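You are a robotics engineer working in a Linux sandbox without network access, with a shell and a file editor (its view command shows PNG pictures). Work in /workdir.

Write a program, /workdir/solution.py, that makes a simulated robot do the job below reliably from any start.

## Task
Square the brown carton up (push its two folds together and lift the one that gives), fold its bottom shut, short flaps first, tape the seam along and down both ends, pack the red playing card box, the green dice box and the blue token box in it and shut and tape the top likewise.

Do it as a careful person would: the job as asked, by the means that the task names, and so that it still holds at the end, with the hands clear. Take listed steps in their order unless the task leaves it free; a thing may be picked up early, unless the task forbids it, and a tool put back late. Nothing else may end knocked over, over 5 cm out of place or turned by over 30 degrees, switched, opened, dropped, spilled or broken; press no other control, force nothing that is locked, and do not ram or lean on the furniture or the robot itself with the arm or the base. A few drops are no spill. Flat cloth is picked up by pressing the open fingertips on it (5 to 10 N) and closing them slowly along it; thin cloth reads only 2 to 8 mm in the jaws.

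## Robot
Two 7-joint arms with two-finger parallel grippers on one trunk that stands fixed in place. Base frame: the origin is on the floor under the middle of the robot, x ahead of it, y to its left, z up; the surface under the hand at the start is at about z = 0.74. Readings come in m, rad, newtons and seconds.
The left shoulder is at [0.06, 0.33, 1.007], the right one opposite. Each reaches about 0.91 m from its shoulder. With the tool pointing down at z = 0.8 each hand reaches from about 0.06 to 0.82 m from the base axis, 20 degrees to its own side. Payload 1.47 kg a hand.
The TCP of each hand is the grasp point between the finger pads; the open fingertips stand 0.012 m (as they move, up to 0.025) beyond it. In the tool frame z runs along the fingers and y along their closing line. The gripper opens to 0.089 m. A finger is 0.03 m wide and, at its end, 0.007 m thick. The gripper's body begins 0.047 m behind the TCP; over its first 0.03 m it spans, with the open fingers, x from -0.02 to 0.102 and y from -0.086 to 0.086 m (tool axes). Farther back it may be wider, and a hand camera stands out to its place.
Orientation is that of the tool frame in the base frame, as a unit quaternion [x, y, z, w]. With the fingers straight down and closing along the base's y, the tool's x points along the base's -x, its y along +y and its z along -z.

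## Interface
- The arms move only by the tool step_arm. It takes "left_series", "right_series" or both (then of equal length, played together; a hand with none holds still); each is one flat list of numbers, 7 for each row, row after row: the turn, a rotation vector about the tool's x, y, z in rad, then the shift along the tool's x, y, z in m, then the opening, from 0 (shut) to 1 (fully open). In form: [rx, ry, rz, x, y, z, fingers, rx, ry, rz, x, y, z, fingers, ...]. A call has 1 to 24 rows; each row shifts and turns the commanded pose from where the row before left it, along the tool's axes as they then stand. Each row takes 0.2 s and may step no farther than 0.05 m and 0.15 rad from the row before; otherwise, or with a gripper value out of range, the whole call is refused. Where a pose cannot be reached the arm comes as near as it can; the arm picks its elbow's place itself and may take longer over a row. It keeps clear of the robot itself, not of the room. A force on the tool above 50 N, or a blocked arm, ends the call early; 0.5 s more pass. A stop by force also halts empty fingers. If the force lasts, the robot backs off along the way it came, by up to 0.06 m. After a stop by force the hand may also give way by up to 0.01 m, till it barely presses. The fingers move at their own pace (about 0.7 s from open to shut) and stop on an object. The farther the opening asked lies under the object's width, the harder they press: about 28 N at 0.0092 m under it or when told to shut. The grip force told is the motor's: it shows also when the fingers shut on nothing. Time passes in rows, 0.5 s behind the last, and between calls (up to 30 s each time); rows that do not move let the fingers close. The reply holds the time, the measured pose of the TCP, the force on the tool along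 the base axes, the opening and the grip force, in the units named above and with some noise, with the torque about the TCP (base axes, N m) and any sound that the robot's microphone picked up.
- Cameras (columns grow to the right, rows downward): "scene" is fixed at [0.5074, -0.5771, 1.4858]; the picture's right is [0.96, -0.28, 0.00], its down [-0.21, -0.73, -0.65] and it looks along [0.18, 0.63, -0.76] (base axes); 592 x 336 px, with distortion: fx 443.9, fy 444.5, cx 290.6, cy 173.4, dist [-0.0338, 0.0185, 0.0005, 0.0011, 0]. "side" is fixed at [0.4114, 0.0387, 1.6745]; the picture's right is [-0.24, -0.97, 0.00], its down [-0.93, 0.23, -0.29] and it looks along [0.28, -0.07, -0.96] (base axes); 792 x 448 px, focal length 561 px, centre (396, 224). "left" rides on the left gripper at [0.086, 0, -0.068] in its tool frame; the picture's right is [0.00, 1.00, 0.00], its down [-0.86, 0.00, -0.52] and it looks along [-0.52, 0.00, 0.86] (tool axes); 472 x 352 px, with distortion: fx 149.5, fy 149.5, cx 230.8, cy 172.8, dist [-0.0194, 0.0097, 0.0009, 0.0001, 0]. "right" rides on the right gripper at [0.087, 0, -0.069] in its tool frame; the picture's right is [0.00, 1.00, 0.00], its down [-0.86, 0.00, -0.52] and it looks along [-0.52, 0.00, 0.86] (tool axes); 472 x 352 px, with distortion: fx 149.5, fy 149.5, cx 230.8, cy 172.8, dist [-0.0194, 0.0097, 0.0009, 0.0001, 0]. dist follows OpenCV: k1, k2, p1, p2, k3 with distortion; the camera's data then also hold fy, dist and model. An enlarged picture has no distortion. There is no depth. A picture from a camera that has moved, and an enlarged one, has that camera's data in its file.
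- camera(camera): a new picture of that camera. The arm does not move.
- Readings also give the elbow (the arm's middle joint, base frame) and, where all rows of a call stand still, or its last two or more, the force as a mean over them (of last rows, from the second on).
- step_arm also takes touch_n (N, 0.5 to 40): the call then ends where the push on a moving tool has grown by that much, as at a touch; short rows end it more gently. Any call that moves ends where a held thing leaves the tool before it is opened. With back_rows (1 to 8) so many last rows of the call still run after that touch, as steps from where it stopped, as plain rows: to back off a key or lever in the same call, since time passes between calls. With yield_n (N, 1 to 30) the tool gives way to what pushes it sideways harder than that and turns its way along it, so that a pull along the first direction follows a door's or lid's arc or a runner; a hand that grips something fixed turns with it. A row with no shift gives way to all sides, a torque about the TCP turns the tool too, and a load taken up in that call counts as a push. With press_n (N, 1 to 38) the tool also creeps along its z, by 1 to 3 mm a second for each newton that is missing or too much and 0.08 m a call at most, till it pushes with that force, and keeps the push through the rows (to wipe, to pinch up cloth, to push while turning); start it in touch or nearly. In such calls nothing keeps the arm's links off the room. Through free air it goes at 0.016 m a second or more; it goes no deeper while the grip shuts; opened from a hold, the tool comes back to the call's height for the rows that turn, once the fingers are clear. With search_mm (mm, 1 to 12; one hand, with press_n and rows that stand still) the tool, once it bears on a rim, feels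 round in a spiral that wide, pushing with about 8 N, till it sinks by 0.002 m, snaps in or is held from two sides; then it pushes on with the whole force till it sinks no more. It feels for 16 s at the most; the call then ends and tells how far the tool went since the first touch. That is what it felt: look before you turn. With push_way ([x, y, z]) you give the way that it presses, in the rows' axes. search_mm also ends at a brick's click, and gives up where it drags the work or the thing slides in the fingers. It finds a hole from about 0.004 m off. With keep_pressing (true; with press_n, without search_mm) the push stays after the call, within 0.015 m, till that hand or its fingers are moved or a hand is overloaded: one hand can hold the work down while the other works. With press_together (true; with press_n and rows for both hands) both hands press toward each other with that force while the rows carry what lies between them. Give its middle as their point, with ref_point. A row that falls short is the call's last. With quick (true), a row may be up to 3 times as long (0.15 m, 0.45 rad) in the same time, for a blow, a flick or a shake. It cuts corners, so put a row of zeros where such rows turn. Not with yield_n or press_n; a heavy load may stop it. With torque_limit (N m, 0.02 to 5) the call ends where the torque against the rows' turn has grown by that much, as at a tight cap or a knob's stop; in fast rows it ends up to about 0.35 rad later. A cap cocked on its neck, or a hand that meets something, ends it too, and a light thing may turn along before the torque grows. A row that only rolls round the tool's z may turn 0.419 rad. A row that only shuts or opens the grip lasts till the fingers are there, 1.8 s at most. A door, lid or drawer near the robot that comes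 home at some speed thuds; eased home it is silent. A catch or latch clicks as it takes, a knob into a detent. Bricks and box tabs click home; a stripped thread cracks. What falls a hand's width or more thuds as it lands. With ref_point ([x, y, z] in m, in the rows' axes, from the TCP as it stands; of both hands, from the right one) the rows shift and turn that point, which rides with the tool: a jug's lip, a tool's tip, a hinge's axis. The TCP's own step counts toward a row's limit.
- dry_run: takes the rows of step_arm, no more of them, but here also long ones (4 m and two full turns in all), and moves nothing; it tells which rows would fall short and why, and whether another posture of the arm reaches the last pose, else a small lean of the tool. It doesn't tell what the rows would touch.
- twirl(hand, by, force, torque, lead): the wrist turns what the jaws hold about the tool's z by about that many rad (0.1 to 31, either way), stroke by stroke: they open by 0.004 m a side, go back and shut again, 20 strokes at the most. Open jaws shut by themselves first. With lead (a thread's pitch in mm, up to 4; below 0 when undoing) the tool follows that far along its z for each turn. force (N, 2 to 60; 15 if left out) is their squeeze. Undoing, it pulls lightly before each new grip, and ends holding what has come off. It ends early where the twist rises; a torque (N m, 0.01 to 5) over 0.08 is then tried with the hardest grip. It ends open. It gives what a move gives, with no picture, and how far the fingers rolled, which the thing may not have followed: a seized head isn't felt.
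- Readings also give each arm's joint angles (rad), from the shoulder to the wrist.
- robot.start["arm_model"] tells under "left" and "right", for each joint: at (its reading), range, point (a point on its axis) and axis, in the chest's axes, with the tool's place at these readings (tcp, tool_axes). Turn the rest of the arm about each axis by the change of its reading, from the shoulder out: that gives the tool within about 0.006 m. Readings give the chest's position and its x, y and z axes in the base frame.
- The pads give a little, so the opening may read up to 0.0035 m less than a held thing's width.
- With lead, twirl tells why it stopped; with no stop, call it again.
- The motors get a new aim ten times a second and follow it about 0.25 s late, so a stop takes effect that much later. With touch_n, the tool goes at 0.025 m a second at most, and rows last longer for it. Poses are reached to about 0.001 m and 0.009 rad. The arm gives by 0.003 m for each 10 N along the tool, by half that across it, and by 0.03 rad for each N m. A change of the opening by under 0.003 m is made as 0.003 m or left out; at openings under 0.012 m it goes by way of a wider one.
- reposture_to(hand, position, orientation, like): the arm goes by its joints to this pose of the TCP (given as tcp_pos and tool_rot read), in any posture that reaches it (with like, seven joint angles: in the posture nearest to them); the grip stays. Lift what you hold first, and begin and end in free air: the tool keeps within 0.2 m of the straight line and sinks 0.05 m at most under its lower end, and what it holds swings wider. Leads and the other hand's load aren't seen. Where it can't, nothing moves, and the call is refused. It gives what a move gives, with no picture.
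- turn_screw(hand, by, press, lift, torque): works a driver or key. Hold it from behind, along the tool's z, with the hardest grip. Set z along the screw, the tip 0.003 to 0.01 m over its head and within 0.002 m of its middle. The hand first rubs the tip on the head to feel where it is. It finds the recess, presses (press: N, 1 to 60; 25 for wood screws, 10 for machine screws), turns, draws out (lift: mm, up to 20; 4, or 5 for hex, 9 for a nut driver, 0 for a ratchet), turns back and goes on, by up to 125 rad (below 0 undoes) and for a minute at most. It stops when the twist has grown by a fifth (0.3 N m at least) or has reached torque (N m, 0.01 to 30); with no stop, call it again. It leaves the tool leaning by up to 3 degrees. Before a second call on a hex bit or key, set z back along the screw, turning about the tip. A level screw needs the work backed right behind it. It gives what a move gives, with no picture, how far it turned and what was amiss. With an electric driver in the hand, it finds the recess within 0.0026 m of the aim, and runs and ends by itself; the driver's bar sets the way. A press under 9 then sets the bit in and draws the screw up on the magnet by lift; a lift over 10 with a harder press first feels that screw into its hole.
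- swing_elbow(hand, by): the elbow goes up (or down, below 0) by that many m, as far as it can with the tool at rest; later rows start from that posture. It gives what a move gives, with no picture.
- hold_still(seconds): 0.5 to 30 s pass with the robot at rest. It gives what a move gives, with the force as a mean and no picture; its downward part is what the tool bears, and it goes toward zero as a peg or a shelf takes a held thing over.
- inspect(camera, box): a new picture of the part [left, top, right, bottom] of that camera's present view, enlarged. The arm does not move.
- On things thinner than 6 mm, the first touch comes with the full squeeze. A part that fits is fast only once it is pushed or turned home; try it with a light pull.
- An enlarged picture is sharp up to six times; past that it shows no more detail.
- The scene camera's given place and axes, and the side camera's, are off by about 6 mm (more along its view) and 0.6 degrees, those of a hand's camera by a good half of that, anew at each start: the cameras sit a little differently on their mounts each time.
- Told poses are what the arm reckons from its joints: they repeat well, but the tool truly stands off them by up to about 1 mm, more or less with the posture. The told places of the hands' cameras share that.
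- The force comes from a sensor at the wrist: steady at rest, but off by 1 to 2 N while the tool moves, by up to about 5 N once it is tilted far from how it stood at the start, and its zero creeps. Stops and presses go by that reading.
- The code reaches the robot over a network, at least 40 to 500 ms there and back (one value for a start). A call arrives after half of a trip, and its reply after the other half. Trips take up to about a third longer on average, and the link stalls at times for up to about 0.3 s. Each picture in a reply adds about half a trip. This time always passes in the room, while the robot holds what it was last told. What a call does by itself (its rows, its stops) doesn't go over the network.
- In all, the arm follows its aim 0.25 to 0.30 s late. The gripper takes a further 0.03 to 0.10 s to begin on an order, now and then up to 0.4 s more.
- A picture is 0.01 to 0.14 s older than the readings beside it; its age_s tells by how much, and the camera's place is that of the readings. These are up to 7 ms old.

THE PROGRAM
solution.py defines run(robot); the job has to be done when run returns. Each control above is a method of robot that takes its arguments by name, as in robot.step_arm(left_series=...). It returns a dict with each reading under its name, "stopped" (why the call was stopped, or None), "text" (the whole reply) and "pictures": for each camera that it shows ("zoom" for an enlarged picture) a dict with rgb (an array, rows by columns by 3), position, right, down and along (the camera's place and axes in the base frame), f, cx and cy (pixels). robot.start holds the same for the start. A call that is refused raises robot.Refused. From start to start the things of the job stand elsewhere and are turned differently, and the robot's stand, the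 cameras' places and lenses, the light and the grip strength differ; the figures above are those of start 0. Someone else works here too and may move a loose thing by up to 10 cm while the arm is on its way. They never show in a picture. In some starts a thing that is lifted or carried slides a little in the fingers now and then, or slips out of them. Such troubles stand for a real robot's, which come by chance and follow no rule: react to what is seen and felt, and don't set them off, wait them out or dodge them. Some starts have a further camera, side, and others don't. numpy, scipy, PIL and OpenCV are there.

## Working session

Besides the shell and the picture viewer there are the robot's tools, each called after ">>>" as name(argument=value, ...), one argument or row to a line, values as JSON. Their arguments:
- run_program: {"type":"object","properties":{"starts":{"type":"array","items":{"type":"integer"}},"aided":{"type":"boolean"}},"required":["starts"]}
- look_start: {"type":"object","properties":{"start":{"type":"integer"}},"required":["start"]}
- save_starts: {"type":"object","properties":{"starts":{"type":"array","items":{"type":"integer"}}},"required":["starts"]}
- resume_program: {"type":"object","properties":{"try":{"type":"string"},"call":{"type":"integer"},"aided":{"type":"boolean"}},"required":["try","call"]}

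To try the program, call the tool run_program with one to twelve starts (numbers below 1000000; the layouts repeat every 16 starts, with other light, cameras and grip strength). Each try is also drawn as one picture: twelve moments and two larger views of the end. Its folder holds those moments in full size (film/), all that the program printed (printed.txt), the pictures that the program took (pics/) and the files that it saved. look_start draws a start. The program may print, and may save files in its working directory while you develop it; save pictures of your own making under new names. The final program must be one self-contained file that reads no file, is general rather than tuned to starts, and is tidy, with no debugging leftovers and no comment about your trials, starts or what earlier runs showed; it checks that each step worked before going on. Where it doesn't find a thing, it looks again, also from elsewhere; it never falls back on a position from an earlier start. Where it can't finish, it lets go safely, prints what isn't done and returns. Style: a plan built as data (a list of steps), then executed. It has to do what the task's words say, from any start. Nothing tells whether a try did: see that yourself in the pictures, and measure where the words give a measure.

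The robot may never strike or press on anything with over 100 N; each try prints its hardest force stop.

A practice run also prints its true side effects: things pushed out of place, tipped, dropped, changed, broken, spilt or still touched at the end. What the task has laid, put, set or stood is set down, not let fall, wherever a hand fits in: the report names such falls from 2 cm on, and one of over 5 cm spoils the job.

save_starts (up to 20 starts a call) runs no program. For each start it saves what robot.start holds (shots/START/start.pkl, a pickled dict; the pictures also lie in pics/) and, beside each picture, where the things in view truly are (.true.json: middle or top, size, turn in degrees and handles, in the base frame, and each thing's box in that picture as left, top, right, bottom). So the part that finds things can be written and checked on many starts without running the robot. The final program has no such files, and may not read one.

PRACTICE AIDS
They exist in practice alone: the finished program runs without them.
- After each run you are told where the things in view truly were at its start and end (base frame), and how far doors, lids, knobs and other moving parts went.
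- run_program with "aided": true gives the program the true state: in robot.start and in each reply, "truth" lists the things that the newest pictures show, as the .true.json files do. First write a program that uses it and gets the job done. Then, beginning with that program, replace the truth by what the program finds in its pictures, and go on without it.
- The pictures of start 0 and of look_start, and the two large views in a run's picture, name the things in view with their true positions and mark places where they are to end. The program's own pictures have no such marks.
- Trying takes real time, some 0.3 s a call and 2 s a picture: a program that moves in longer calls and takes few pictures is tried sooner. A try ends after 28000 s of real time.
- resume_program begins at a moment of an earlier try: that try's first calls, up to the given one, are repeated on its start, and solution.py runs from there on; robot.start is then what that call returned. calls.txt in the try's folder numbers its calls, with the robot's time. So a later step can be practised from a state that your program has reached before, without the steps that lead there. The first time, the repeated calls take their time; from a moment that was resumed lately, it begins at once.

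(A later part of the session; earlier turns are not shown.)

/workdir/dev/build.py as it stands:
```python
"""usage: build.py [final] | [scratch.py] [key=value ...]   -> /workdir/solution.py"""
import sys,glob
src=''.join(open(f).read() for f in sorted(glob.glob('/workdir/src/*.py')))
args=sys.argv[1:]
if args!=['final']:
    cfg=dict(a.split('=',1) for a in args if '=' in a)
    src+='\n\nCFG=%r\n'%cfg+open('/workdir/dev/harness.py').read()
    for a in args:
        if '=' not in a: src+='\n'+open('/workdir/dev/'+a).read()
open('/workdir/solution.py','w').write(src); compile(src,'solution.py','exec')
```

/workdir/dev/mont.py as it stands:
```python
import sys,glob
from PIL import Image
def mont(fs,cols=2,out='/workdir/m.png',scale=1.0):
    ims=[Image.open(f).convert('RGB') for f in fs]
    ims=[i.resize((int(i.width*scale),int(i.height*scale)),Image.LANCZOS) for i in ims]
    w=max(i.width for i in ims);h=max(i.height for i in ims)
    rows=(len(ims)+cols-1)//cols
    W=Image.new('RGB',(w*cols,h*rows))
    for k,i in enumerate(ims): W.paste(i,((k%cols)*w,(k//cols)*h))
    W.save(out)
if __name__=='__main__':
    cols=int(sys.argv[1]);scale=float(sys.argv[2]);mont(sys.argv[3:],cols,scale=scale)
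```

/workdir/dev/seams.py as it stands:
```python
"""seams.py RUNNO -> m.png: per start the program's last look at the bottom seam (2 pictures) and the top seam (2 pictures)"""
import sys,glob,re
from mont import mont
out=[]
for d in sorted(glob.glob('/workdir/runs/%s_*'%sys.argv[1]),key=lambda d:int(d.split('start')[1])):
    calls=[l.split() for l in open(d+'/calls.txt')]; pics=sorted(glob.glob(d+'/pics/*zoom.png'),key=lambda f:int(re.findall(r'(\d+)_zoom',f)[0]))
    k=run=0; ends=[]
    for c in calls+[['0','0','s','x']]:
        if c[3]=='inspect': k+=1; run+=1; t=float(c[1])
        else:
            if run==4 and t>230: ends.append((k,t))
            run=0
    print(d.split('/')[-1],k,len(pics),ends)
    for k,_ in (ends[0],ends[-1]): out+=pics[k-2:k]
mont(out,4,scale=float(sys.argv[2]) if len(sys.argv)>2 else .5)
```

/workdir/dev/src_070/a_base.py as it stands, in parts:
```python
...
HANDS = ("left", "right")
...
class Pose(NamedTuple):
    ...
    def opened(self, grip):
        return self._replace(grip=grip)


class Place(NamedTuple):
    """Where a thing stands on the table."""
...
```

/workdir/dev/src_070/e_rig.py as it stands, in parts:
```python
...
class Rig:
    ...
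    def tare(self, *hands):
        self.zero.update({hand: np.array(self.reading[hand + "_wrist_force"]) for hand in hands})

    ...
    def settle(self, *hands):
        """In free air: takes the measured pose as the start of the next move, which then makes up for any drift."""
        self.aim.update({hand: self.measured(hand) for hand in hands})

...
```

View /workdir/m.png

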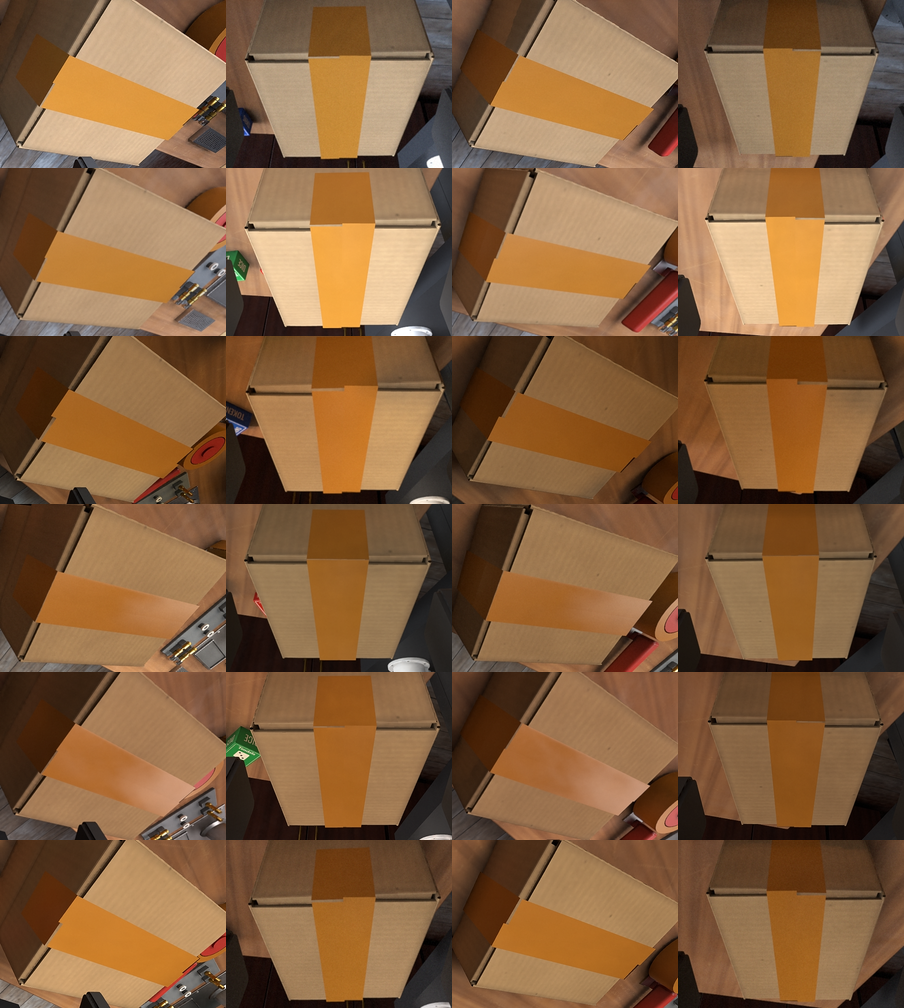

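>>> run_program(
  starts=[71,73,75,76,78,79],
)

```text
start 71: the program ran to its end; ended at 862 s after 426 calls; force stops 0; side effects: none; picture: runs/071_start71/film.png
truly, at the start (base frame, m): red playing card box middle [0.376, -0.234, 0.75], turned 163.0 degrees; brown carton inside top [0.517, -0.316, 0.813], turned -104.0 degrees; green dice box middle [0.509, -0.161, 0.758], turned 175.0 degrees; blue token box middle [0.622, -0.101, 0.756], turned -142.0 degrees; brown carton back bottom flap middle [0.441, -0.441, 0.751], turned to 0.0 degrees (shut 90.0, open 0.0); brown carton right bottom flap middle [0.438, -0.471, 0.744], turned to -0.0 degrees (shut 90.0, open 0.0); brown carton back wall middle [0.52, -0.462, 0.751], turned to 178.0 degrees (shut 90.0, open 0.0); brown carton right wall middle [0.513, -0.491, 0.744], turned to 2.0 degrees (shut 90.0, open 0.0); red tape gun middle [0.401, -0.65, 0.769], turned 0.0 degrees; brown carton back top flap middle [0.599, -0.482, 0.751], turned to 0.0 degrees (shut 90.0, open 0.0); brown carton right top flap middle [0.588, -0.51, 0.744], turned to -0.0 degrees (shut 90.0, open 0.0); brown carton front bottom flap middle [0.476, -0.306, 0.742], turned to 0.0 degrees (shut 90.0, open 0.0); brown carton left bottom flap middle [0.487, -0.278, 0.748], turned to 0.0 degrees (shut 90.0, open 0.0); brown carton left wall middle [0.562, -0.297, 0.748], turned to 2.0 degrees (shut 90.0, open 0.0); brown carton front top flap middle [0.634, -0.346, 0.742], turned to 0.0 degrees (shut 90.0, open 0.0); brown carton left top flap middle [0.637, -0.316, 0.748], turned to 0.0 degrees (shut 90.0, open 0.0)
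truly, at the end (base frame, m): brown carton middle [0.528, -0.27, 0.787], turned -76.0 degrees; red playing card box middle [0.458, -0.286, 0.753], turned 103.0 degrees; brown carton inside top [0.458, -0.287, 0.748], turned -76.0 degrees; green dice box middle [0.422, -0.294, 0.781], turned 103.0 degrees; blue token box middle [0.49, -0.277, 0.779], turned 103.0 degrees; brown carton right top flap middle [0.474, -0.35, 0.829], turned to 90.1 degrees (shut 90.0, open 0.0); brown carton left top flap middle [0.442, -0.222, 0.829], turned to 90.1 degrees (shut 90.0, open 0.0); brown carton front top flap middle [0.494, -0.279, 0.833], turned to 90.3 degrees (shut 90.0, open 0.0); brown carton back top flap middle [0.423, -0.293, 0.833], turned to 90.3 degrees (shut 90.0, open 0.0); brown carton right wall middle [0.482, -0.385, 0.787], turned to 91.0 degrees (shut 90.0, open 0.0); brown carton left wall middle [0.434, -0.187, 0.787], turned to 91.0 degrees (shut 90.0, open 0.0); brown carton back wall middle [0.388, -0.302, 0.787], turned to 89.0 degrees (shut 90.0, open 0.0); brown carton left bottom flap middle [0.442, -0.222, 0.745], turned to 89.7 degrees (shut 90.0, open 0.0); brown carton front bottom flap middle [0.494, -0.279, 0.742], turned to 90.0 degrees (shut 90.0, open 0.0); brown carton back bottom flap middle [0.423, -0.293, 0.742], turned to 90.0 degrees (shut 90.0, open 0.0); red tape gun middle [0.401, -0.65, 0.769], turned 0.0 degrees
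truly, parts that move: brown carton back bottom flap turns from 90 (shut) to 0 (open) degrees: 0 at the start, 0 to 90.3 on the way, 90 at the end; brown carton right bottom flap turns from 90 (shut) to 0 (open) degrees: -0 at the start, -0 to 163.9 on the way, 89.7 at the end; brown carton back wall turns from 90 (shut) to 0 (open) degrees: 178 at the start, 45 to 178 on the way, 89 at the end; brown carton right wall turns from 90 (shut) to 0 (open) degrees: 2 at the start, 2 to 135 on the way, 91 at the end; brown carton back top flap turns from 90 (shut) to 0 (open) degrees: 0 at the start, -99.9 to 90.4 on the way, 90.3 at the end; brown carton right top flap turns from 90 (shut) to 0 (open) degrees: -0 at the start, -0 to 163.5 on the way, 90.1 at the end; brown carton front bottom flap turns from 90 (shut) to 0 (open) degrees: 0 at the start, 0 to 90.4 on the way, 90 at the end; brown carton left bottom flap turns from 90 (shut) to 0 (open) degrees: 0 at the start, 0 to 165.7 on the way, 89.7 at the end
The carton is packed and taped.

start 73: the program ran to its end; ended at 771 s after 400 calls; force stops 0; side effects: none; picture: runs/071_start73/film.png
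truly, at the start (base frame, m): red playing card box middle [0.437, 0.085, 0.75], turned 177.0 degrees; brown carton inside top [0.515, -0.085, 0.813], turned -97.0 degrees; green dice box middle [0.586, 0.078, 0.758], turned -167.0 degrees; blue token box middle [0.704, 0.138, 0.756], turned 75.0 degrees; brown carton back top flap middle [0.616, -0.24, 0.751], turned to 0.0 degrees (shut 90.0, open 0.0); brown carton back wall middle [0.536, -0.229, 0.751], turned to 178.0 degrees (shut 90.0, open 0.0); brown carton back bottom flap middle [0.455, -0.219, 0.751], turned to 0.0 degrees (shut 90.0, open 0.0); red tape gun middle [0.72, -0.456, 0.769], turned -10.0 degrees; brown carton front top flap middle [0.634, -0.101, 0.742], turned to 0.0 degrees (shut 90.0, open 0.0); brown carton left top flap middle [0.635, -0.071, 0.748], turned to 0.0 degrees (shut 90.0, open 0.0); brown carton left wall middle [0.558, -0.061, 0.748], turned to 2.0 degrees (shut 90.0, open 0.0); brown carton front bottom flap middle [0.473, -0.08, 0.742], turned to 0.0 degrees (shut 90.0, open 0.0); brown carton left bottom flap middle [0.481, -0.051, 0.748], turned to 0.0 degrees (shut 90.0, open 0.0); valve spool middle [0.561, -0.615, 0.764], turned -87.0 degrees; white washer middle [0.643, -0.61, 0.758], turned 93.0 degrees; faucet lever middle [0.708, -0.607, 0.771], turned -87.0 degrees
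truly, at the end (base frame, m): brown carton middle [0.562, -0.219, 0.787], turned -79.0 degrees; red playing card box middle [0.492, -0.233, 0.753], turned 101.0 degrees; brown carton inside top [0.491, -0.233, 0.748], turned -79.0 degrees; green dice box middle [0.453, -0.24, 0.781], turned 101.0 degrees; blue token box middle [0.522, -0.226, 0.779], turned 101.0 degrees; brown carton right top flap middle [0.505, -0.296, 0.829], turned to 90.0 degrees (shut 90.0, open 0.0); brown carton left top flap middle [0.477, -0.167, 0.829], turned to 90.0 degrees (shut 90.0, open 0.0); brown carton front top flap middle [0.527, -0.226, 0.833], turned to 90.3 degrees (shut 90.0, open 0.0); brown carton back top flap middle [0.455, -0.237, 0.833], turned to 90.3 degrees (shut 90.0, open 0.0); brown carton right wall middle [0.511, -0.332, 0.787], turned to 91.1 degrees (shut 90.0, open 0.0); brown carton left wall middle [0.471, -0.132, 0.787], turned to 91.1 degrees (shut 90.0, open 0.0); brown carton back wall middle [0.42, -0.244, 0.787], turned to 88.9 degrees (shut 90.0, open 0.0); brown carton left bottom flap middle [0.477, -0.167, 0.745], turned to 89.7 degrees (shut 90.0, open 0.0); brown carton front bottom flap middle [0.527, -0.226, 0.742], turned to 90.0 degrees (shut 90.0, open 0.0); brown carton back bottom flap middle [0.455, -0.237, 0.742], turned to 90.0 degrees (shut 90.0, open 0.0); red tape gun middle [0.719, -0.455, 0.769], turned -10.0 degrees
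truly, parts that move: brown carton back top flap turns from 90 (shut) to 0 (open) degrees: 0 at the start, -101.8 to 90.4 on the way, 90.3 at the end; brown carton back wall turns from 90 (shut) to 0 (open) degrees: 178 at the start, 45 to 178 on the way, 88.9 at the end; brown carton back bottom flap turns from 90 (shut) to 0 (open) degrees: 0 at the start, 0 to 90.3 on the way, 90 at the end; brown carton front top flap turns from 90 (shut) to 0 (open) degrees: 0 at the start, -103.3 to 90.3 on the way, 90.3 at the end; brown carton left top flap turns from 90 (shut) to 0 (open) degrees: 0 at the start, 0 to 163.6 on the way, 90 at the end; brown carton left wall turns from 90 (shut) to 0 (open) degrees: 2 at the start, 2 to 135 on the way, 91.1 at the end; brown carton front bottom flap turns from 90 (shut) to 0 (open) degrees: 0 at the start, 0 to 90.4 on the way, 90 at the end; brown carton left bottom flap turns from 90 (shut) to 0 (open) degrees: 0 at the start, 0 to 164.3 on the way, 89.7 at the end
The carton is packed and taped.

start 75: the program ran to its end; ended at 788 s after 402 calls; force stops 0; side effects: none; picture: runs/071_start75/film.png
truly, at the start (base frame, m): red playing card box middle [0.428, -0.037, 0.75], turned 155.0 degrees; brown carton inside top [0.642, -0.154, 0.813], turned -91.0 degrees; green dice box middle [0.652, 0.015, 0.758], turned 151.0 degrees; blue token box middle [0.779, 0.001, 0.756], turned -75.0 degrees; brown carton back bottom flap middle [0.597, -0.293, 0.751], turned to 0.0 degrees (shut 90.0, open 0.0); brown carton front bottom flap middle [0.6, -0.153, 0.742], turned to 0.0 degrees (shut 90.0, open 0.0); brown carton left bottom flap middle [0.604, -0.123, 0.748], turned to 0.0 degrees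 (shut 90.0, open 0.0); brown carton back wall middle [0.679, -0.295, 0.751], turned to 178.0 degrees (shut 90.0, open 0.0); red tape gun middle [0.563, -0.543, 0.769], turned -4.0 degrees; brown carton left wall middle [0.682, -0.125, 0.748], turned to 2.0 degrees (shut 90.0, open 0.0); brown carton back top flap middle [0.76, -0.296, 0.751], turned to 0.0 degrees (shut 90.0, open 0.0); brown carton left top flap middle [0.759, -0.126, 0.748], turned to 0.0 degrees (shut 90.0, open 0.0); brown carton front top flap middle [0.763, -0.156, 0.742], turned to 0.0 degrees (shut 90.0, open 0.0)
truly, at the end (base frame, m): brown carton middle [0.531, -0.237, 0.787], turned -74.0 degrees; red playing card box middle [0.459, -0.255, 0.753], turned 106.0 degrees; brown carton inside top [0.462, -0.256, 0.748], turned -74.0 degrees; green dice box middle [0.429, -0.265, 0.781], turned -164.0 degrees; blue token box middle [0.492, -0.247, 0.779], turned -75.0 degrees; brown carton right top flap middle [0.48, -0.319, 0.829], turned to 90.2 degrees (shut 90.0, open 0.0); brown carton left top flap middle [0.442, -0.192, 0.829], turned to 90.3 degrees (shut 90.0, open 0.0); brown carton front top flap middle [0.496, -0.246, 0.833], turned to 90.3 degrees (shut 90.0, open 0.0); brown carton back top flap middle [0.426, -0.264, 0.833], turned to 90.3 degrees (shut 90.0, open 0.0); brown carton right wall middle [0.489, -0.353, 0.787], turned to 90.8 degrees (shut 90.0, open 0.0); brown carton left wall middle [0.433, -0.157, 0.787], turned to 90.8 degrees (shut 90.0, open 0.0); brown carton back wall middle [0.392, -0.274, 0.787], turned to 89.2 degrees (shut 90.0, open 0.0); red tape gun middle [0.562, -0.544, 0.769], turned -3.0 degrees; brown carton left bottom flap middle [0.442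, -0.192, 0.745], turned to 89.7 degrees (shut 90.0, open 0.0); brown carton front bottom flap middle [0.496, -0.246, 0.742], turned to 90.0 degrees (shut 90.0, open 0.0); brown carton back bottom flap middle [0.426, -0.264, 0.742], turned to 90.0 degrees (shut 90.0, open 0.0)
truly, parts that move: brown carton back bottom flap turns from 90 (shut) to 0 (open) degrees: 0 at the start, 0 to 90.3 on the way, 90 at the end; brown carton front bottom flap turns from 90 (shut) to 0 (open) degrees: 0 at the start, 0 to 90.4 on the way, 90 at the end; brown carton left bottom flap turns from 90 (shut) to 0 (open) degrees: 0 at the start, 0 to 163.5 on the way, 89.7 at the end; brown carton back wall turns from 90 (shut) to 0 (open) degrees: 178 at the start, 45.2 to 178 on the way, 89.2 at the end; brown carton left wall turns from 90 (shut) to 0 (open) degrees: 2 at the start, 2 to 134.8 on the way, 90.8 at the end; brown carton back top flap turns from 90 (shut) to 0 (open) degrees: 0 at the start, -100.2 to 90.4 on the way, 90.3 at the end; brown carton left top flap turns from 90 (shut) to 0 (open) degrees: 0 at the start, 0 to 167.9 on the way, 90.3 at the end; brown carton front top flap turns from 90 (shut) to 0 (open) degrees: 0 at the start, -102.6 to 90.4 on the way, 90.3 at the end
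The carton is packed and taped.

start 76: the program ran to its end; ended at 771 s after 413 calls; force stops 0; side effects: none; picture: runs/071_start76/film.png
truly, at the start (base frame, m): brown carton middle [0.565, -0.1, 0.742], turned -63.0 degrees; red playing card box middle [0.437, 0.129, 0.75], turned 11.0 degrees; brown carton inside top [0.53, -0.119, 0.813], turned -63.0 degrees; green dice box middle [0.557, 0.087, 0.758], turned 60.0 degrees; blue token box middle [0.654, 0.13, 0.756], turned -141.0 degrees; brown carton front bottom flap middle [0.493, -0.138, 0.742], turned to 0.0 degrees (shut 90.0, open 0.0); brown carton left bottom flap middle [0.482, -0.109, 0.748], turned to 0.0 degrees (shut 90.0, open 0.0); brown carton back bottom flap middle [0.557, -0.262, 0.751], turned to 0.0 degrees (shut 90.0, open 0.0); brown carton left wall middle [0.551, -0.074, 0.748], turned to 2.0 degrees (shut 90.0, open 0.0); brown carton back wall middle [0.629, -0.225, 0.751], turned to 178.0 degrees (shut 90.0, open 0.0); brown carton left top flap middle [0.62, -0.038, 0.748], turned to 0.0 degrees (shut 90.0, open 0.0); brown carton front top flap middle [0.637, -0.063, 0.742], turned to 0.0 degrees (shut 90.0, open 0.0); brown carton back top flap middle [0.702, -0.187, 0.751], turned to 0.0 degrees (shut 90.0, open 0.0); red tape gun middle [0.658, -0.417, 0.769], turned -3.0 degrees
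truly, at the end (base frame, m): brown carton middle [0.537, -0.186, 0.787], turned -72.0 degrees; red playing card box middle [0.469, -0.206, 0.754], turned -72.0 degrees; brown carton inside top [0.469, -0.208, 0.748], turned -72.0 degrees; green dice box middle [0.432, -0.219, 0.781], turned -162.0 degrees; blue token box middle [0.498, -0.197, 0.779], turned -71.0 degrees; brown carton right top flap middle [0.49, -0.269, 0.829], turned to 90.0 degrees (shut 90.0, open 0.0); brown carton left top flap middle [0.447, -0.144, 0.829], turned to 90.0 degrees (shut 90.0, open 0.0); brown carton front top flap middle [0.503, -0.197, 0.833], turned to 90.3 degrees (shut 90.0, open 0.0); brown carton back top flap middle [0.434, -0.216, 0.833], turned to 90.3 degrees (shut 90.0, open 0.0); brown carton right wall middle [0.5, -0.303, 0.787], turned to 91.2 degrees (shut 90.0, open 0.0); brown carton left wall middle [0.437, -0.11, 0.787], turned to 91.2 degrees (shut 90.0, open 0.0); brown carton back wall middle [0.4, -0.228, 0.787], turned to 88.8 degrees (shut 90.0, open 0.0); brown carton left bottom flap middle [0.447, -0.144, 0.745], turned to 89.7 degrees (shut 90.0, open 0.0); red tape gun middle [0.656, -0.418, 0.769], turned -3.0 degrees; brown carton front bottom flap middle [0.503, -0.197, 0.742], turned to 90.0 degrees (shut 90.0, open 0.0); brown carton back bottom flap middle [0.434, -0.216, 0.742], turned to 90.0 degrees (shut 90.0, open 0.0)
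truly, parts that move: brown carton front bottom flap turns from 90 (shut) to 0 (open) degrees: 0 at the start, 0 to 90.4 on the way, 90 at the end; brown carton left bottom flap turns from 90 (shut) to 0 (open) degrees: 0 at the start, 0 to 167.1 on the way, 89.7 at the end; brown carton back bottom flap turns from 90 (shut) to 0 (open) degrees: 0 at the start, 0 to 90.3 on the way, 90 at the end; brown carton left wall turns from 90 (shut) to 0 (open) degrees: 2 at the start, 2 to 135 on the way, 91.2 at the end; brown carton back wall turns from 90 (shut) to 0 (open) degrees: 178 at the start, 45 to 178 on the way, 88.8 at the end; brown carton left top flap turns from 90 (shut) to 0 (open) degrees: 0 at the start, 0 to 164.5 on the way, 90 at the end; brown carton front top flap turns from 90 (shut) to 0 (open) degrees: 0 at the start, -103.1 to 90.3 on the way, 90.3 at the end; brown carton back top flap turns from 90 (shut) to 0 (open) degrees: 0 at the start, -102 to 90.4 on the way, 90.3 at the end
The carton is packed and taped.

start 78: the program ran to its end; ended at 952 s after 462 calls; force stops 0; side effects: none; picture: runs/071_start78/film.png
truly, at the start (base frame, m): brown carton middle [0.485, -0.122, 0.742], turned -60.0 degrees; red playing card box middle [0.495, 0.088, 0.75], turned 79.0 degrees; brown carton inside top [0.451, -0.141, 0.813], turned -60.0 degrees; green dice box middle [0.609, 0.093, 0.758], turned -105.0 degrees; blue token box middle [0.709, 0.042, 0.756], turned 151.0 degrees; brown carton back bottom flap middle [0.484, -0.283, 0.751], turned to 0.0 degrees (shut 90.0, open 0.0); brown carton front bottom flap middle [0.415, -0.162, 0.742], turned to 0.0 degrees (shut 90.0, open 0.0); brown carton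 left bottom flap middle [0.403, -0.134, 0.748], turned to 0.0 degrees (shut 90.0, open 0.0); brown carton back wall middle [0.555, -0.243, 0.751], turned to 178.0 degrees (shut 90.0, open 0.0); brown carton left wall middle [0.47, -0.095, 0.748], turned to 2.0 degrees (shut 90.0, open 0.0); brown carton left top flap middle [0.537, -0.057, 0.748], turned to 0.0 degrees (shut 90.0, open 0.0); brown carton back top flap middle [0.625, -0.203, 0.751], turned to 0.0 degrees (shut 90.0, open 0.0); brown carton front top flap middle [0.556, -0.081, 0.742], turned to 0.0 degrees (shut 90.0, open 0.0)
truly, at the end (base frame, m): brown carton middle [0.548, -0.176, 0.787], turned -69.0 degrees; red playing card box middle [0.484, -0.2, 0.754], turned 111.0 degrees; brown carton inside top [0.481, -0.202, 0.748], turned -69.0 degrees; green dice box middle [0.444, -0.215, 0.781], turned 21.0 degrees; blue token box middle [0.513, -0.189, 0.779], turned 111.0 degrees; brown carton right top flap middle [0.505, -0.263, 0.829], turned to 90.0 degrees (shut 90.0, open 0.0); brown carton left top flap middle [0.457, -0.139, 0.829], turned to 90.0 degrees (shut 90.0, open 0.0); brown carton front top flap middle [0.515, -0.189, 0.833], turned to 90.3 degrees (shut 90.0, open 0.0); brown carton back top flap middle [0.447, -0.213, 0.833], turned to 90.3 degrees (shut 90.0, open 0.0); brown carton right wall middle [0.517, -0.296, 0.787], turned to 90.5 degrees (shut 90.0, open 0.0); brown carton left wall middle [0.445, -0.106, 0.787], turned to 90.5 degrees (shut 90.0, open 0.0); brown carton back wall middle [0.413, -0.226, 0.787], turned to 89.5 degrees (shut 90.0, open 0.0); brown carton left bottom flap middle [0.457, -0.139, 0.745], turned to 89.7 degrees (shut 90.0, open 0.0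); brown carton front bottom flap middle [0.515, -0.189, 0.742], turned to 90.0 degrees (shut 90.0, open 0.0); brown carton back bottom flap middle [0.447, -0.213, 0.742], turned to 90.0 degrees (shut 90.0, open 0.0); red tape gun middle [0.582, -0.529, 0.769], turned -6.0 degrees
truly, parts that move: brown carton back bottom flap turns from 90 (shut) to 0 (open) degrees: 0 at the start, 0 to 90.3 on the way, 90 at the end; brown carton front bottom flap turns from 90 (shut) to 0 (open) degrees: 0 at the start, 0 to 90.4 on the way, 90 at the end; brown carton left bottom flap turns from 90 (shut) to 0 (open) degrees: 0 at the start, 0 to 163.3 on the way, 89.7 at the end; brown carton back wall turns from 90 (shut) to 0 (open) degrees: 178 at the start, 45.1 to 178 on the way, 89.5 at the end; brown carton left wall turns from 90 (shut) to 0 (open) degrees: 2 at the start, 2 to 134.9 on the way, 90.5 at the end; brown carton left top flap turns from 90 (shut) to 0 (open) degrees: 0 at the start, 0 to 166.7 on the way, 90 at the end; brown carton back top flap turns from 90 (shut) to 0 (open) degrees: 0 at the start, -101.1 to 90.4 on the way, 90.3 at the end; brown carton front top flap turns from 90 (shut) to 0 (open) degrees: 0 at the start, -101.1 to 90.3 on the way, 90.3 at the end
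take the tape gun again: the tape gun is not between the fingers
put the gun back for good: the tape gun is not between the fingers
put the gun back for good: the tape gun's handle meets something on its way down
put the gun back for good: the tape gun's handle meets something on its way down
put the gun back for good: the tape gun's handle meets something on its way down
The carton is packed and taped.

start 79: the program ran to its end; ended at 810 s after 416 calls; force stops 0; side effects: none; picture: runs/071_start79/film.png
truly, at the start (base frame, m): brown carton middle [0.652, -0.109, 0.742], turned -75.0 degrees; red playing card box middle [0.536, 0.126, 0.75], turned 7.0 degrees; brown carton inside top [0.614, -0.12, 0.813], turned -75.0 degrees; green dice box middle [0.484, 0.013, 0.758], turned -42.0 degrees; blue token box middle [0.668, 0.133, 0.756], turned 62.0 degrees; brown carton front bottom flap middle [0.574, -0.131, 0.742], turned to 0.1 degrees (shut 90.0, open 0.0); brown carton left bottom flap middle [0.57, -0.101, 0.748], turned to 0.0 degrees (shut 90.0, open 0.0); brown carton back bottom flap middle [0.611, -0.266, 0.751], turned to 0.0 degrees (shut 90.0, open 0.0); brown carton left wall middle [0.644, -0.08, 0.748], turned to 2.0 degrees (shut 90.0, open 0.0); brown carton back wall middle [0.69, -0.244, 0.751], turned to 178.0 degrees (shut 90.0, open 0.0); red tape gun middle [0.633, -0.436, 0.769], turned -16.0 degrees; brown carton left top flap middle [0.719, -0.06, 0.748], turned to 0.0 degrees (shut 90.0, open 0.0); brown carton front top flap middle [0.731, -0.087, 0.742], turned to 0.0 degrees (shut 90.0, open 0.0); brown carton back top flap middle [0.768, -0.222, 0.751], turned to -0.1 degrees (shut 90.0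, open 0.0)
truly, at the end (base frame, m): brown carton middle [0.587, -0.171, 0.787], turned -79.0 degrees; red playing card box middle [0.517, -0.184, 0.753], turned -79.0 degrees; brown carton inside top [0.516, -0.185, 0.748], turned -79.0 degrees; green dice box middle [0.478, -0.193, 0.781], turned 102.0 degrees; blue token box middle [0.549, -0.178, 0.779], turned 101.0 degrees; brown carton right top flap middle [0.53, -0.249, 0.829], turned to 90.0 degrees (shut 90.0, open 0.0); brown carton left top flap middle [0.503, -0.119, 0.829], turned to 90.0 degrees (shut 90.0, open 0.0); brown carton front top flap middle [0.552, -0.178, 0.833], turned to 90.3 degrees (shut 90.0, open 0.0); brown carton back top flap middle [0.48, -0.191, 0.833], turned to 90.3 degrees (shut 90.0, open 0.0); brown carton right wall middle [0.536, -0.284, 0.787], turned to 90.6 degrees (shut 90.0, open 0.0); brown carton left wall middle [0.496, -0.084, 0.787], turned to 90.6 degrees (shut 90.0, open 0.0); brown carton back wall middle [0.446, -0.198, 0.787], turned to 89.4 degrees (shut 90.0, open 0.0); red tape gun middle [0.633, -0.436, 0.769], turned -16.0 degrees; brown carton left bottom flap middle [0.502, -0.119, 0.745], turned to 89.7 degrees (shut 90.0, open 0.0); brown carton front bottom flap middle [0.552, -0.178, 0.742], turned to 90.0 degrees (shut 90.0, open 0.0); brown carton back bottom flap middle [0.48, -0.191, 0.742], turned to 90.0 degrees (shut 90.0, open 0.0)
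truly, parts that move: brown carton front bottom flap turns from 90 (shut) to 0 (open) degrees: 0.1 at the start, 0.1 to 90.4 on the way, 90 at the end; brown carton left bottom flap turns from 90 (shut) to 0 (open) degrees: 0 at the start, 0 to 164.6 on the way, 89.7 at the end; brown carton back bottom flap turns from 90 (shut) to 0 (open) degrees: 0 at the start, 0 to 90.3 on the way, 90 at the end; brown carton left wall turns from 90 (shut) to 0 (open) degrees: 2 at the start, 2 to 135 on the way, 90.6 at the end; brown carton back wall turns from 90 (shut) to 0 (open) degrees: 178 at the start, 45 to 178 on the way, 89.4 at the end; brown carton left top flap turns from 90 (shut) to 0 (open) degrees: 0 at the start, 0 to 161.6 on the way, 90 at the end; brown carton front top flap turns from 90 (shut) to 0 (open) degrees: 0 at the start, -101.4 to 90.4 on the way, 90.3 at the end; brown carton back top flap turns from 90 (shut) to 0 (open) degrees: -0.1 at the start, -99.5 to 90.4 on the way, 90.3 at the end
The carton is packed and taped.
```

```bash
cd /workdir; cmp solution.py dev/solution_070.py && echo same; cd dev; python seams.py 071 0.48
```

```text
same
071_start71 114 114 [(59, 418.2), (114, 860.6)]
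071_start73 111 111 [(56, 347.6), (111, 769.6)]
071_start75 107 107 [(56, 356.2), (107, 786.4)]
071_start76 107 107 [(56, 365.5), (107, 769.0)]
071_start78 117 117 [(57, 349.8), (117, 950.4)]
071_start79 110 110 [(59, 391.1), (110, 808.2)]
```

View /workdir/m.png

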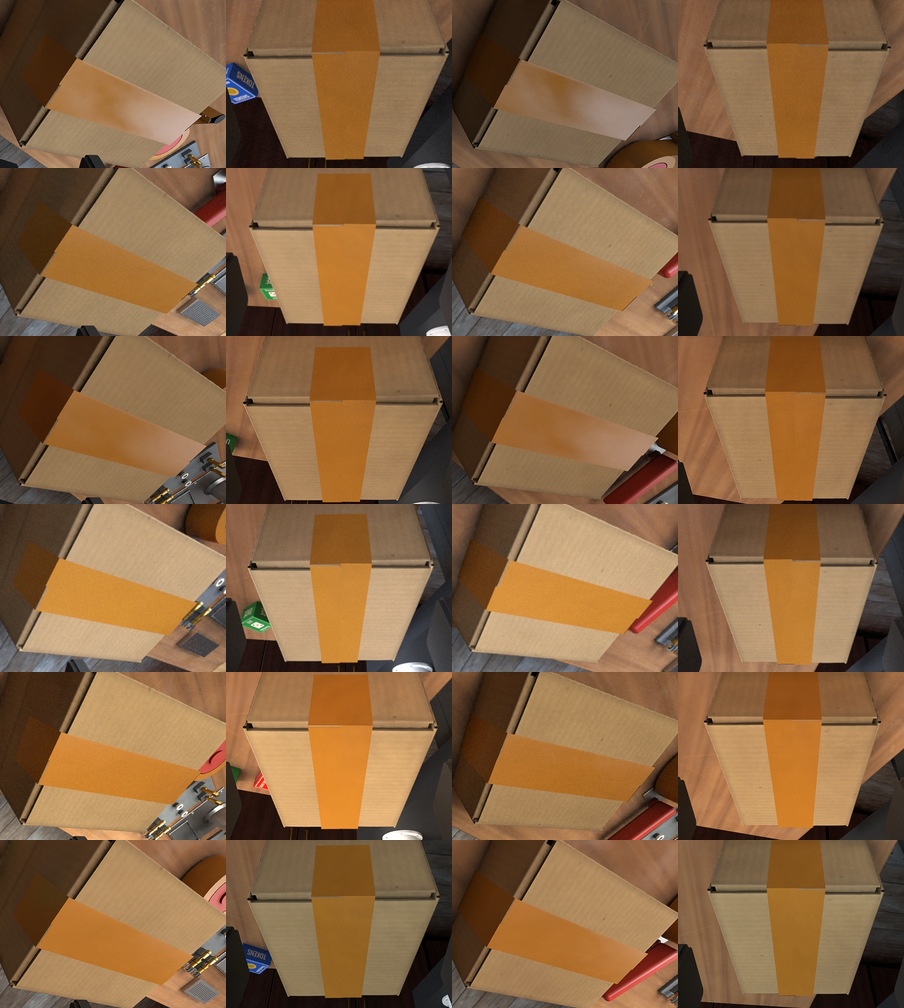

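View /workdir/runs/071_start78/film.png

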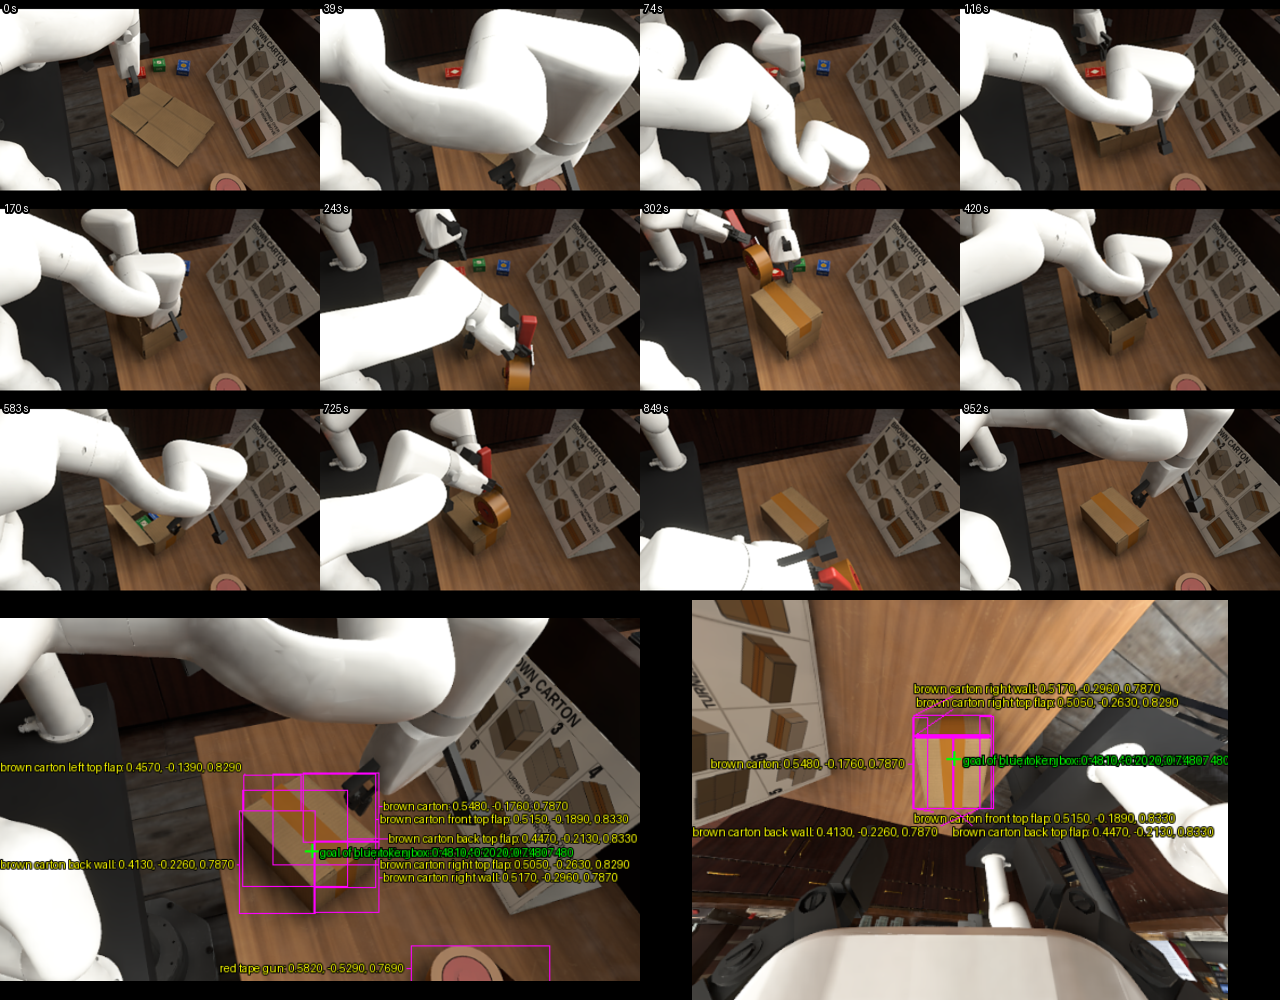

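```bash
cd /workdir; cat dev/x_lost.py; sed -n '385,462p' runs/071_start78/calls.txt | awk '{printf "%s:%s:%s ",$1,$2,substr($4,1,3)}'; echo; ls runs/059_start14/2[12].st
```

```text
def before(bench):
    rig=bench.rig; rig.lost.add('gun'); rig.settle(*HANDS); rig.aim['right']=rig.aim['right'].opened(0); COUNT[0]=120
385:743.0:ste 386:744.3:ste 387:745.5:ste 388:746.6:ste 389:748.2:ste 390:749.5:ste 391:751.2:ste 392:752.8:ste 393:754.5:ste 394:756.5:ste 395:757.8:ste 396:759.7:ste 397:765.3:ste 398:766.7:ste 399:771.4:ste 400:771.5:ins 401:773.9:rep 402:775.6:ste 403:779.4:ste 404:781.6:ste 405:784.5:ste 406:785.1:ins 407:786.1:ins 408:791.0:ste 409:795.0:rep 410:796.7:ste 411:796.8:ins 412:799.2:ste 413:806.3:ste 414:807.6:ste 415:813.1:ste 416:817.0:ste 417:818.9:ste 418:824.3:ste 419:827.0:ste 420:832.4:ste 421:839.2:ste 422:840.5:ste 423:843.7:ste 424:844.7:ste 425:849.1:ste 426:850.2:ste 427:854.5:ste 428:857.1:ste 429:862.6:ste 430:868.0:ste 431:869.3:ste 432:872.0:ste 433:873.0:ste 434:877.1:ste 435:878.7:ste 436:882.9:ste 437:885.6:ste 438:891.0:ste 439:896.5:ste 440:897.9:ste 441:901.6:ste 442:902.6:ste 443:907.1:ste 444:908.3:ste 445:912.6:ste 446:915.2:ste 447:920.7:ste 448:926.2:ste 449:927.7:ste 450:933.3:ste 451:934.5:ste 452:937.1:ste 453:937.2:ins 454:940.6:ste 455:943.8:rep 456:945.8:ste 457:949.5:ste 458:949.6:ins 459:949.7:ins 460:950.3:ins 461:950.4:ins 462:952.1:ste 
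runs/059_start14/21.st
runs/059_start14/22.st
```

```bash
cd /workdir/dev; cat > x_lost.py <<'E'
def before(bench):
    rig=bench.rig; rig.lost.add('gun'); rig.holding['right']=None; rig.settle(*HANDS); rig.aim['right']=rig.aim['right'].opened(0); COUNT[0]=int(CFG['call'])
    rig.mount_error={h:np.zeros(6) for h in HANDS}; rig.tare(*HANDS)
    if 'carton' in CFG: bench.carton=Place(*eval(CFG['carton']))
E
python build.py x_lost.py state=059_start14/22 call=405 carton=.481,-.202,-69 stop=23 tries=6
```

```text
(no output)
```

>>> resume_program(
  try="071_start78",
  call=405,
  aided=true,
)

```text
start 78: the program ran to its end; ended at 946 s after 51 calls; force stops 0; side effects: none; picture: runs/072_start78/film.png
truly, at the start (base frame, m): brown carton middle [0.485, -0.122, 0.742], turned -60.0 degrees; red playing card box middle [0.495, 0.088, 0.75], turned 79.0 degrees; brown carton inside top [0.451, -0.141, 0.813], turned -60.0 degrees; green dice box middle [0.609, 0.093, 0.758], turned -105.0 degrees; blue token box middle [0.709, 0.042, 0.756], turned 151.0 degrees; brown carton back bottom flap middle [0.484, -0.283, 0.751], turned to 0.0 degrees (shut 90.0, open 0.0); brown carton front bottom flap middle [0.415, -0.162, 0.742], turned to 0.0 degrees (shut 90.0, open 0.0); brown carton left bottom flap middle [0.403, -0.134, 0.748], turned to 0.0 degrees (shut 90.0, open 0.0); brown carton back wall middle [0.555, -0.243, 0.751], turned to 178.0 degrees (shut 90.0, open 0.0); brown carton left wall middle [0.47, -0.095, 0.748], turned to 2.0 degrees (shut 90.0, open 0.0); brown carton left top flap middle [0.537, -0.057, 0.748], turned to 0.0 degrees (shut 90.0, open 0.0); brown carton back top flap middle [0.625, -0.203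, 0.751], turned to 0.0 degrees (shut 90.0, open 0.0); brown carton front top flap middle [0.556, -0.081, 0.742], turned to 0.0 degrees (shut 90.0, open 0.0)
truly, at the end (base frame, m): brown carton middle [0.548, -0.176, 0.787], turned -69.0 degrees; red playing card box middle [0.484, -0.2, 0.754], turned 111.0 degrees; brown carton inside top [0.481, -0.202, 0.748], turned -69.0 degrees; green dice box middle [0.444, -0.215, 0.781], turned 21.0 degrees; blue token box middle [0.513, -0.189, 0.779], turned 111.0 degrees; brown carton right top flap middle [0.505, -0.263, 0.829], turned to 90.0 degrees (shut 90.0, open 0.0); brown carton front top flap middle [0.515, -0.189, 0.833], turned to 90.3 degrees (shut 90.0, open 0.0); brown carton back top flap middle [0.447, -0.213, 0.833], turned to 90.3 degrees (shut 90.0, open 0.0); brown carton right wall middle [0.517, -0.296, 0.787], turned to 90.5 degrees (shut 90.0, open 0.0); brown carton left top flap middle [0.457, -0.139, 0.829], turned to 90.0 degrees (shut 90.0, open 0.0); brown carton back wall middle [0.413, -0.226, 0.787], turned to 89.5 degrees (shut 90.0, open 0.0); red tape gun middle [0.585, -0.524, 0.769], turned -6.0 degrees; brown carton front bottom flap middle [0.515, -0.189, 0.742], turned to 90.0 degrees (shut 90.0, open 0.0); brown carton back bottom flap middle [0.447, -0.213, 0.742], turned to 90.0 degrees (shut 90.0, open 0.0); brown carton left wall middle [0.445, -0.106, 0.787], turned to 90.5 degrees (shut 90.0, open 0.0); brown carton left bottom flap middle [0.457, -0.139, 0.745], turned to 89.7 degrees (shut 90.0, open 0.0)
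truly, parts that move: brown carton back bottom flap turns from 90 (shut) to 0 (open) degrees: 0 at the start, 0 to 90.3 on the way, 90 at the end; brown carton front bottom flap turns from 90 (shut) to 0 (open) degrees: 0 at the start, 0 to 90.4 on the way, 90 at the end; brown carton left bottom flap turns from 90 (shut) to 0 (open) degrees: 0 at the start, 0 to 163.3 on the way, 89.7 at the end; brown carton back wall turns from 90 (shut) to 0 (open) degrees: 178 at the start, 45.1 to 178 on the way, 89.5 at the end; brown carton left wall turns from 90 (shut) to 0 (open) degrees: 2 at the start, 2 to 134.9 on the way, 90.5 at the end; brown carton left top flap turns from 90 (shut) to 0 (open) degrees: 0 at the start, 0 to 166.7 on the way, 90 at the end; brown carton back top flap turns from 90 (shut) to 0 (open) degrees: 0 at the start, -101.1 to 90.4 on the way, 90.3 at the end; brown carton front top flap turns from 90 (shut) to 0 (open) degrees: 0 at the start, -101.1 to 90.3 on the way, 90.3 at the end
put the gun back for good: the tape gun's handle meets something on its way down
put the gun back for good: the tape gun's handle meets something on its way down
put the gun back for good: the tape gun's handle meets something on its way down
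22@405 23@456 t 946 real 278
```

```bash
cd /workdir; cp dev/solution_070.py solution.py; cut -c1-150 runs/072*/log.txt | sed 's/ sw.* q\[[^]]*\]//' | head -42
```

```text
376 resumed 22.st [ 7.845   0.3854 -0.0525  1.0799  0.5302 -0.4975  1.0799]
405 ===== 22 put the gun back for good
407 SIGHT gun True  [ 0.658 -0.529 69.091] err -2.1 4.1 0.1
408 t791 return_gun>recover_gun>hang_gun L F[-0.1 -0.3  0.9] w88.9/0 e1.2 
409 t795 return_gun>recover_gun>hang_gun R F[ 0.2 -0.3 -0.5] w0.0/21 e105.5 
410 t796 return_gun>recover_gun>hang_gun R F[ 0.  -0.3 -0.1] w0.0/21 e0.7 
411 SIGHT gun True  [ 0.661 -0.531 68.742] err 1.4 2.3 -0.3
412 t799 return_gun>recover_gun>hang_gun R F[-0.2 -0.5 -0.3] w40.0/0 e0.8 
413 t806 return_gun>recover_gun>hang_gun R F[-0.2 -0.4  0.3] w40.0/0 e0.4 
414 t807 return_gun>recover_gun>hang_gun R F[-0.1 -1.   0.2] w22.1/28 e0.9 
415 t813 return_gun>recover_gun>hang_gun R F[-0.2 -0.5 -3.9] w22.1/28 e1.0 
416 t817 return_gun>recover_gun>hang_gun R F[-0.1 -0.3 -4.2] w22.1/28 e0.3 
417 t819 return_gun>recover_gun>lay_gun R F[ 0.1 -0.4 -4.4] w22.1/27 e0.9 
418 t824 return_gun>recover_gun>lay_gun R F[-0.1 -0.1 -4.1] w22.1/28 e1.0 
419 t827 return_gun>recover_gun>lay_gun R F[ 0.  -0.4 -3.8] w22.1/28 e1.1 
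420 t832 return_gun>recover_gun>lay_gun R F[ 0.2 -0.3 -4.1] w22.1/28 e0.9 
421 t839 return_gun>recover_gun>lay_gun R F[ 0.  -0.9  0.2] w22.1/28 e2.0 
422 t840 return_gun>recover_gun>lay_gun R F[ 0.  -0.6  0.2] w22.1/29 e1.7 
423 t844 return_gun>recover_gun>lay_gun R F[-0.9 -0.5 -2.2] w22.1/28 e34.9 TEXT stopped in row 16 (right hand): the force on th
423 TROUBLE Failure("the tape gun's handle meets something on its way down") lower:861<lay_gun:1736<recover_gun:1745<return_gun:1857
424 t845 let_go>let_go>back_off L F[ 0.  -0.3  1. ] w88.9/0 e1.1 
425 t849 let_go>let_go>back_off R F[-0.3 -0.3 -4.2] w22.1/29 e5.4 
426 t851 return_gun>recover_gun>lay_gun R F[-0.1 -0.1 -4.3] w22.1/28 e5.8 
427 t855 return_gun>recover_gun>lay_gun R F[-0.3 -0.4 -3.9] w22.1/28 e7.2 
428 t858 return_gun>recover_gun>lay_gun R F[-0.1 -0.4 -4.2] w22.1/28 e6.9 
429 t863 return_gun>recover_gun>lay_gun R F[-0.8  0.4  4.2] w22.1/28 e4.5 
430 t869 return_gun>recover_gun>lay_gun R F[ 0.  -1.2 -0.4] w22.1/28 e2.5 
431 t870 return_gun>recover_gun>lay_gun R F[ 0.2 -0.5  0.1] w22.1/28 e2.6 
432 t873 return_gun>recover_gun>lay_gun R F[-0.3 -0.4 -2.4] w22.1/29 e54.1 TEXT stopped in row 12 (right hand): the force on th
432 TROUBLE Failure("the tape gun's handle meets something on its way down") lower:861<lay_gun:1736<recover_gun:1745<return_gun:1857
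433 t874 let_go>let_go>back_off L F[ 0.  -0.7  0.9] w88.9/0 e0.6 
434 t878 let_go>let_go>back_off R F[-0.1  0.2 -4.4] w22.1/28 e4.0 
435 t879 return_gun>recover_gun>lay_gun R F[-0.3 -0.2 -4.3] w22.1/28 e4.5 
436 t884 return_gun>recover_gun>lay_gun R F[-0.2 -0.2 -4.1] w22.1/27 e5.1 
437 t886 return_gun>recover_gun>lay_gun R F[-0.3  0.  -4. ] w22.1/28 e4.4 
438 t892 return_gun>recover_gun>lay_gun R F[-1.  -0.1  4.5] w22.1/28 e4.2 
439 t897 return_gun>recover_gun>lay_gun R F[ 0.  -0.5  0.1] w22.1/28 e2.7 
440 t898 return_gun>recover_gun>lay_gun R F[ 0.3 -0.6 -0.3] w22.1/28 e2.5 
441 t901 return_gun>recover_gun>lay_gun R F[-0.7 -0.7 -2.3] w22.1/28 e69.5 TEXT stopped in row 8 (right hand): the force on the
441 TROUBLE Failure("the tape gun's handle meets something on its way down") lower:861<lay_gun:1736<recover_gun:1745<return_gun:1857
442 t901 let_go>let_go>back_off L F[-0.1  0.   0.8] w88.9/0 e0.7 
443 t906 let_go>let_go>back_off R F[-0.2 -0.6 -4.1] w22.1/28 e6.0 
```

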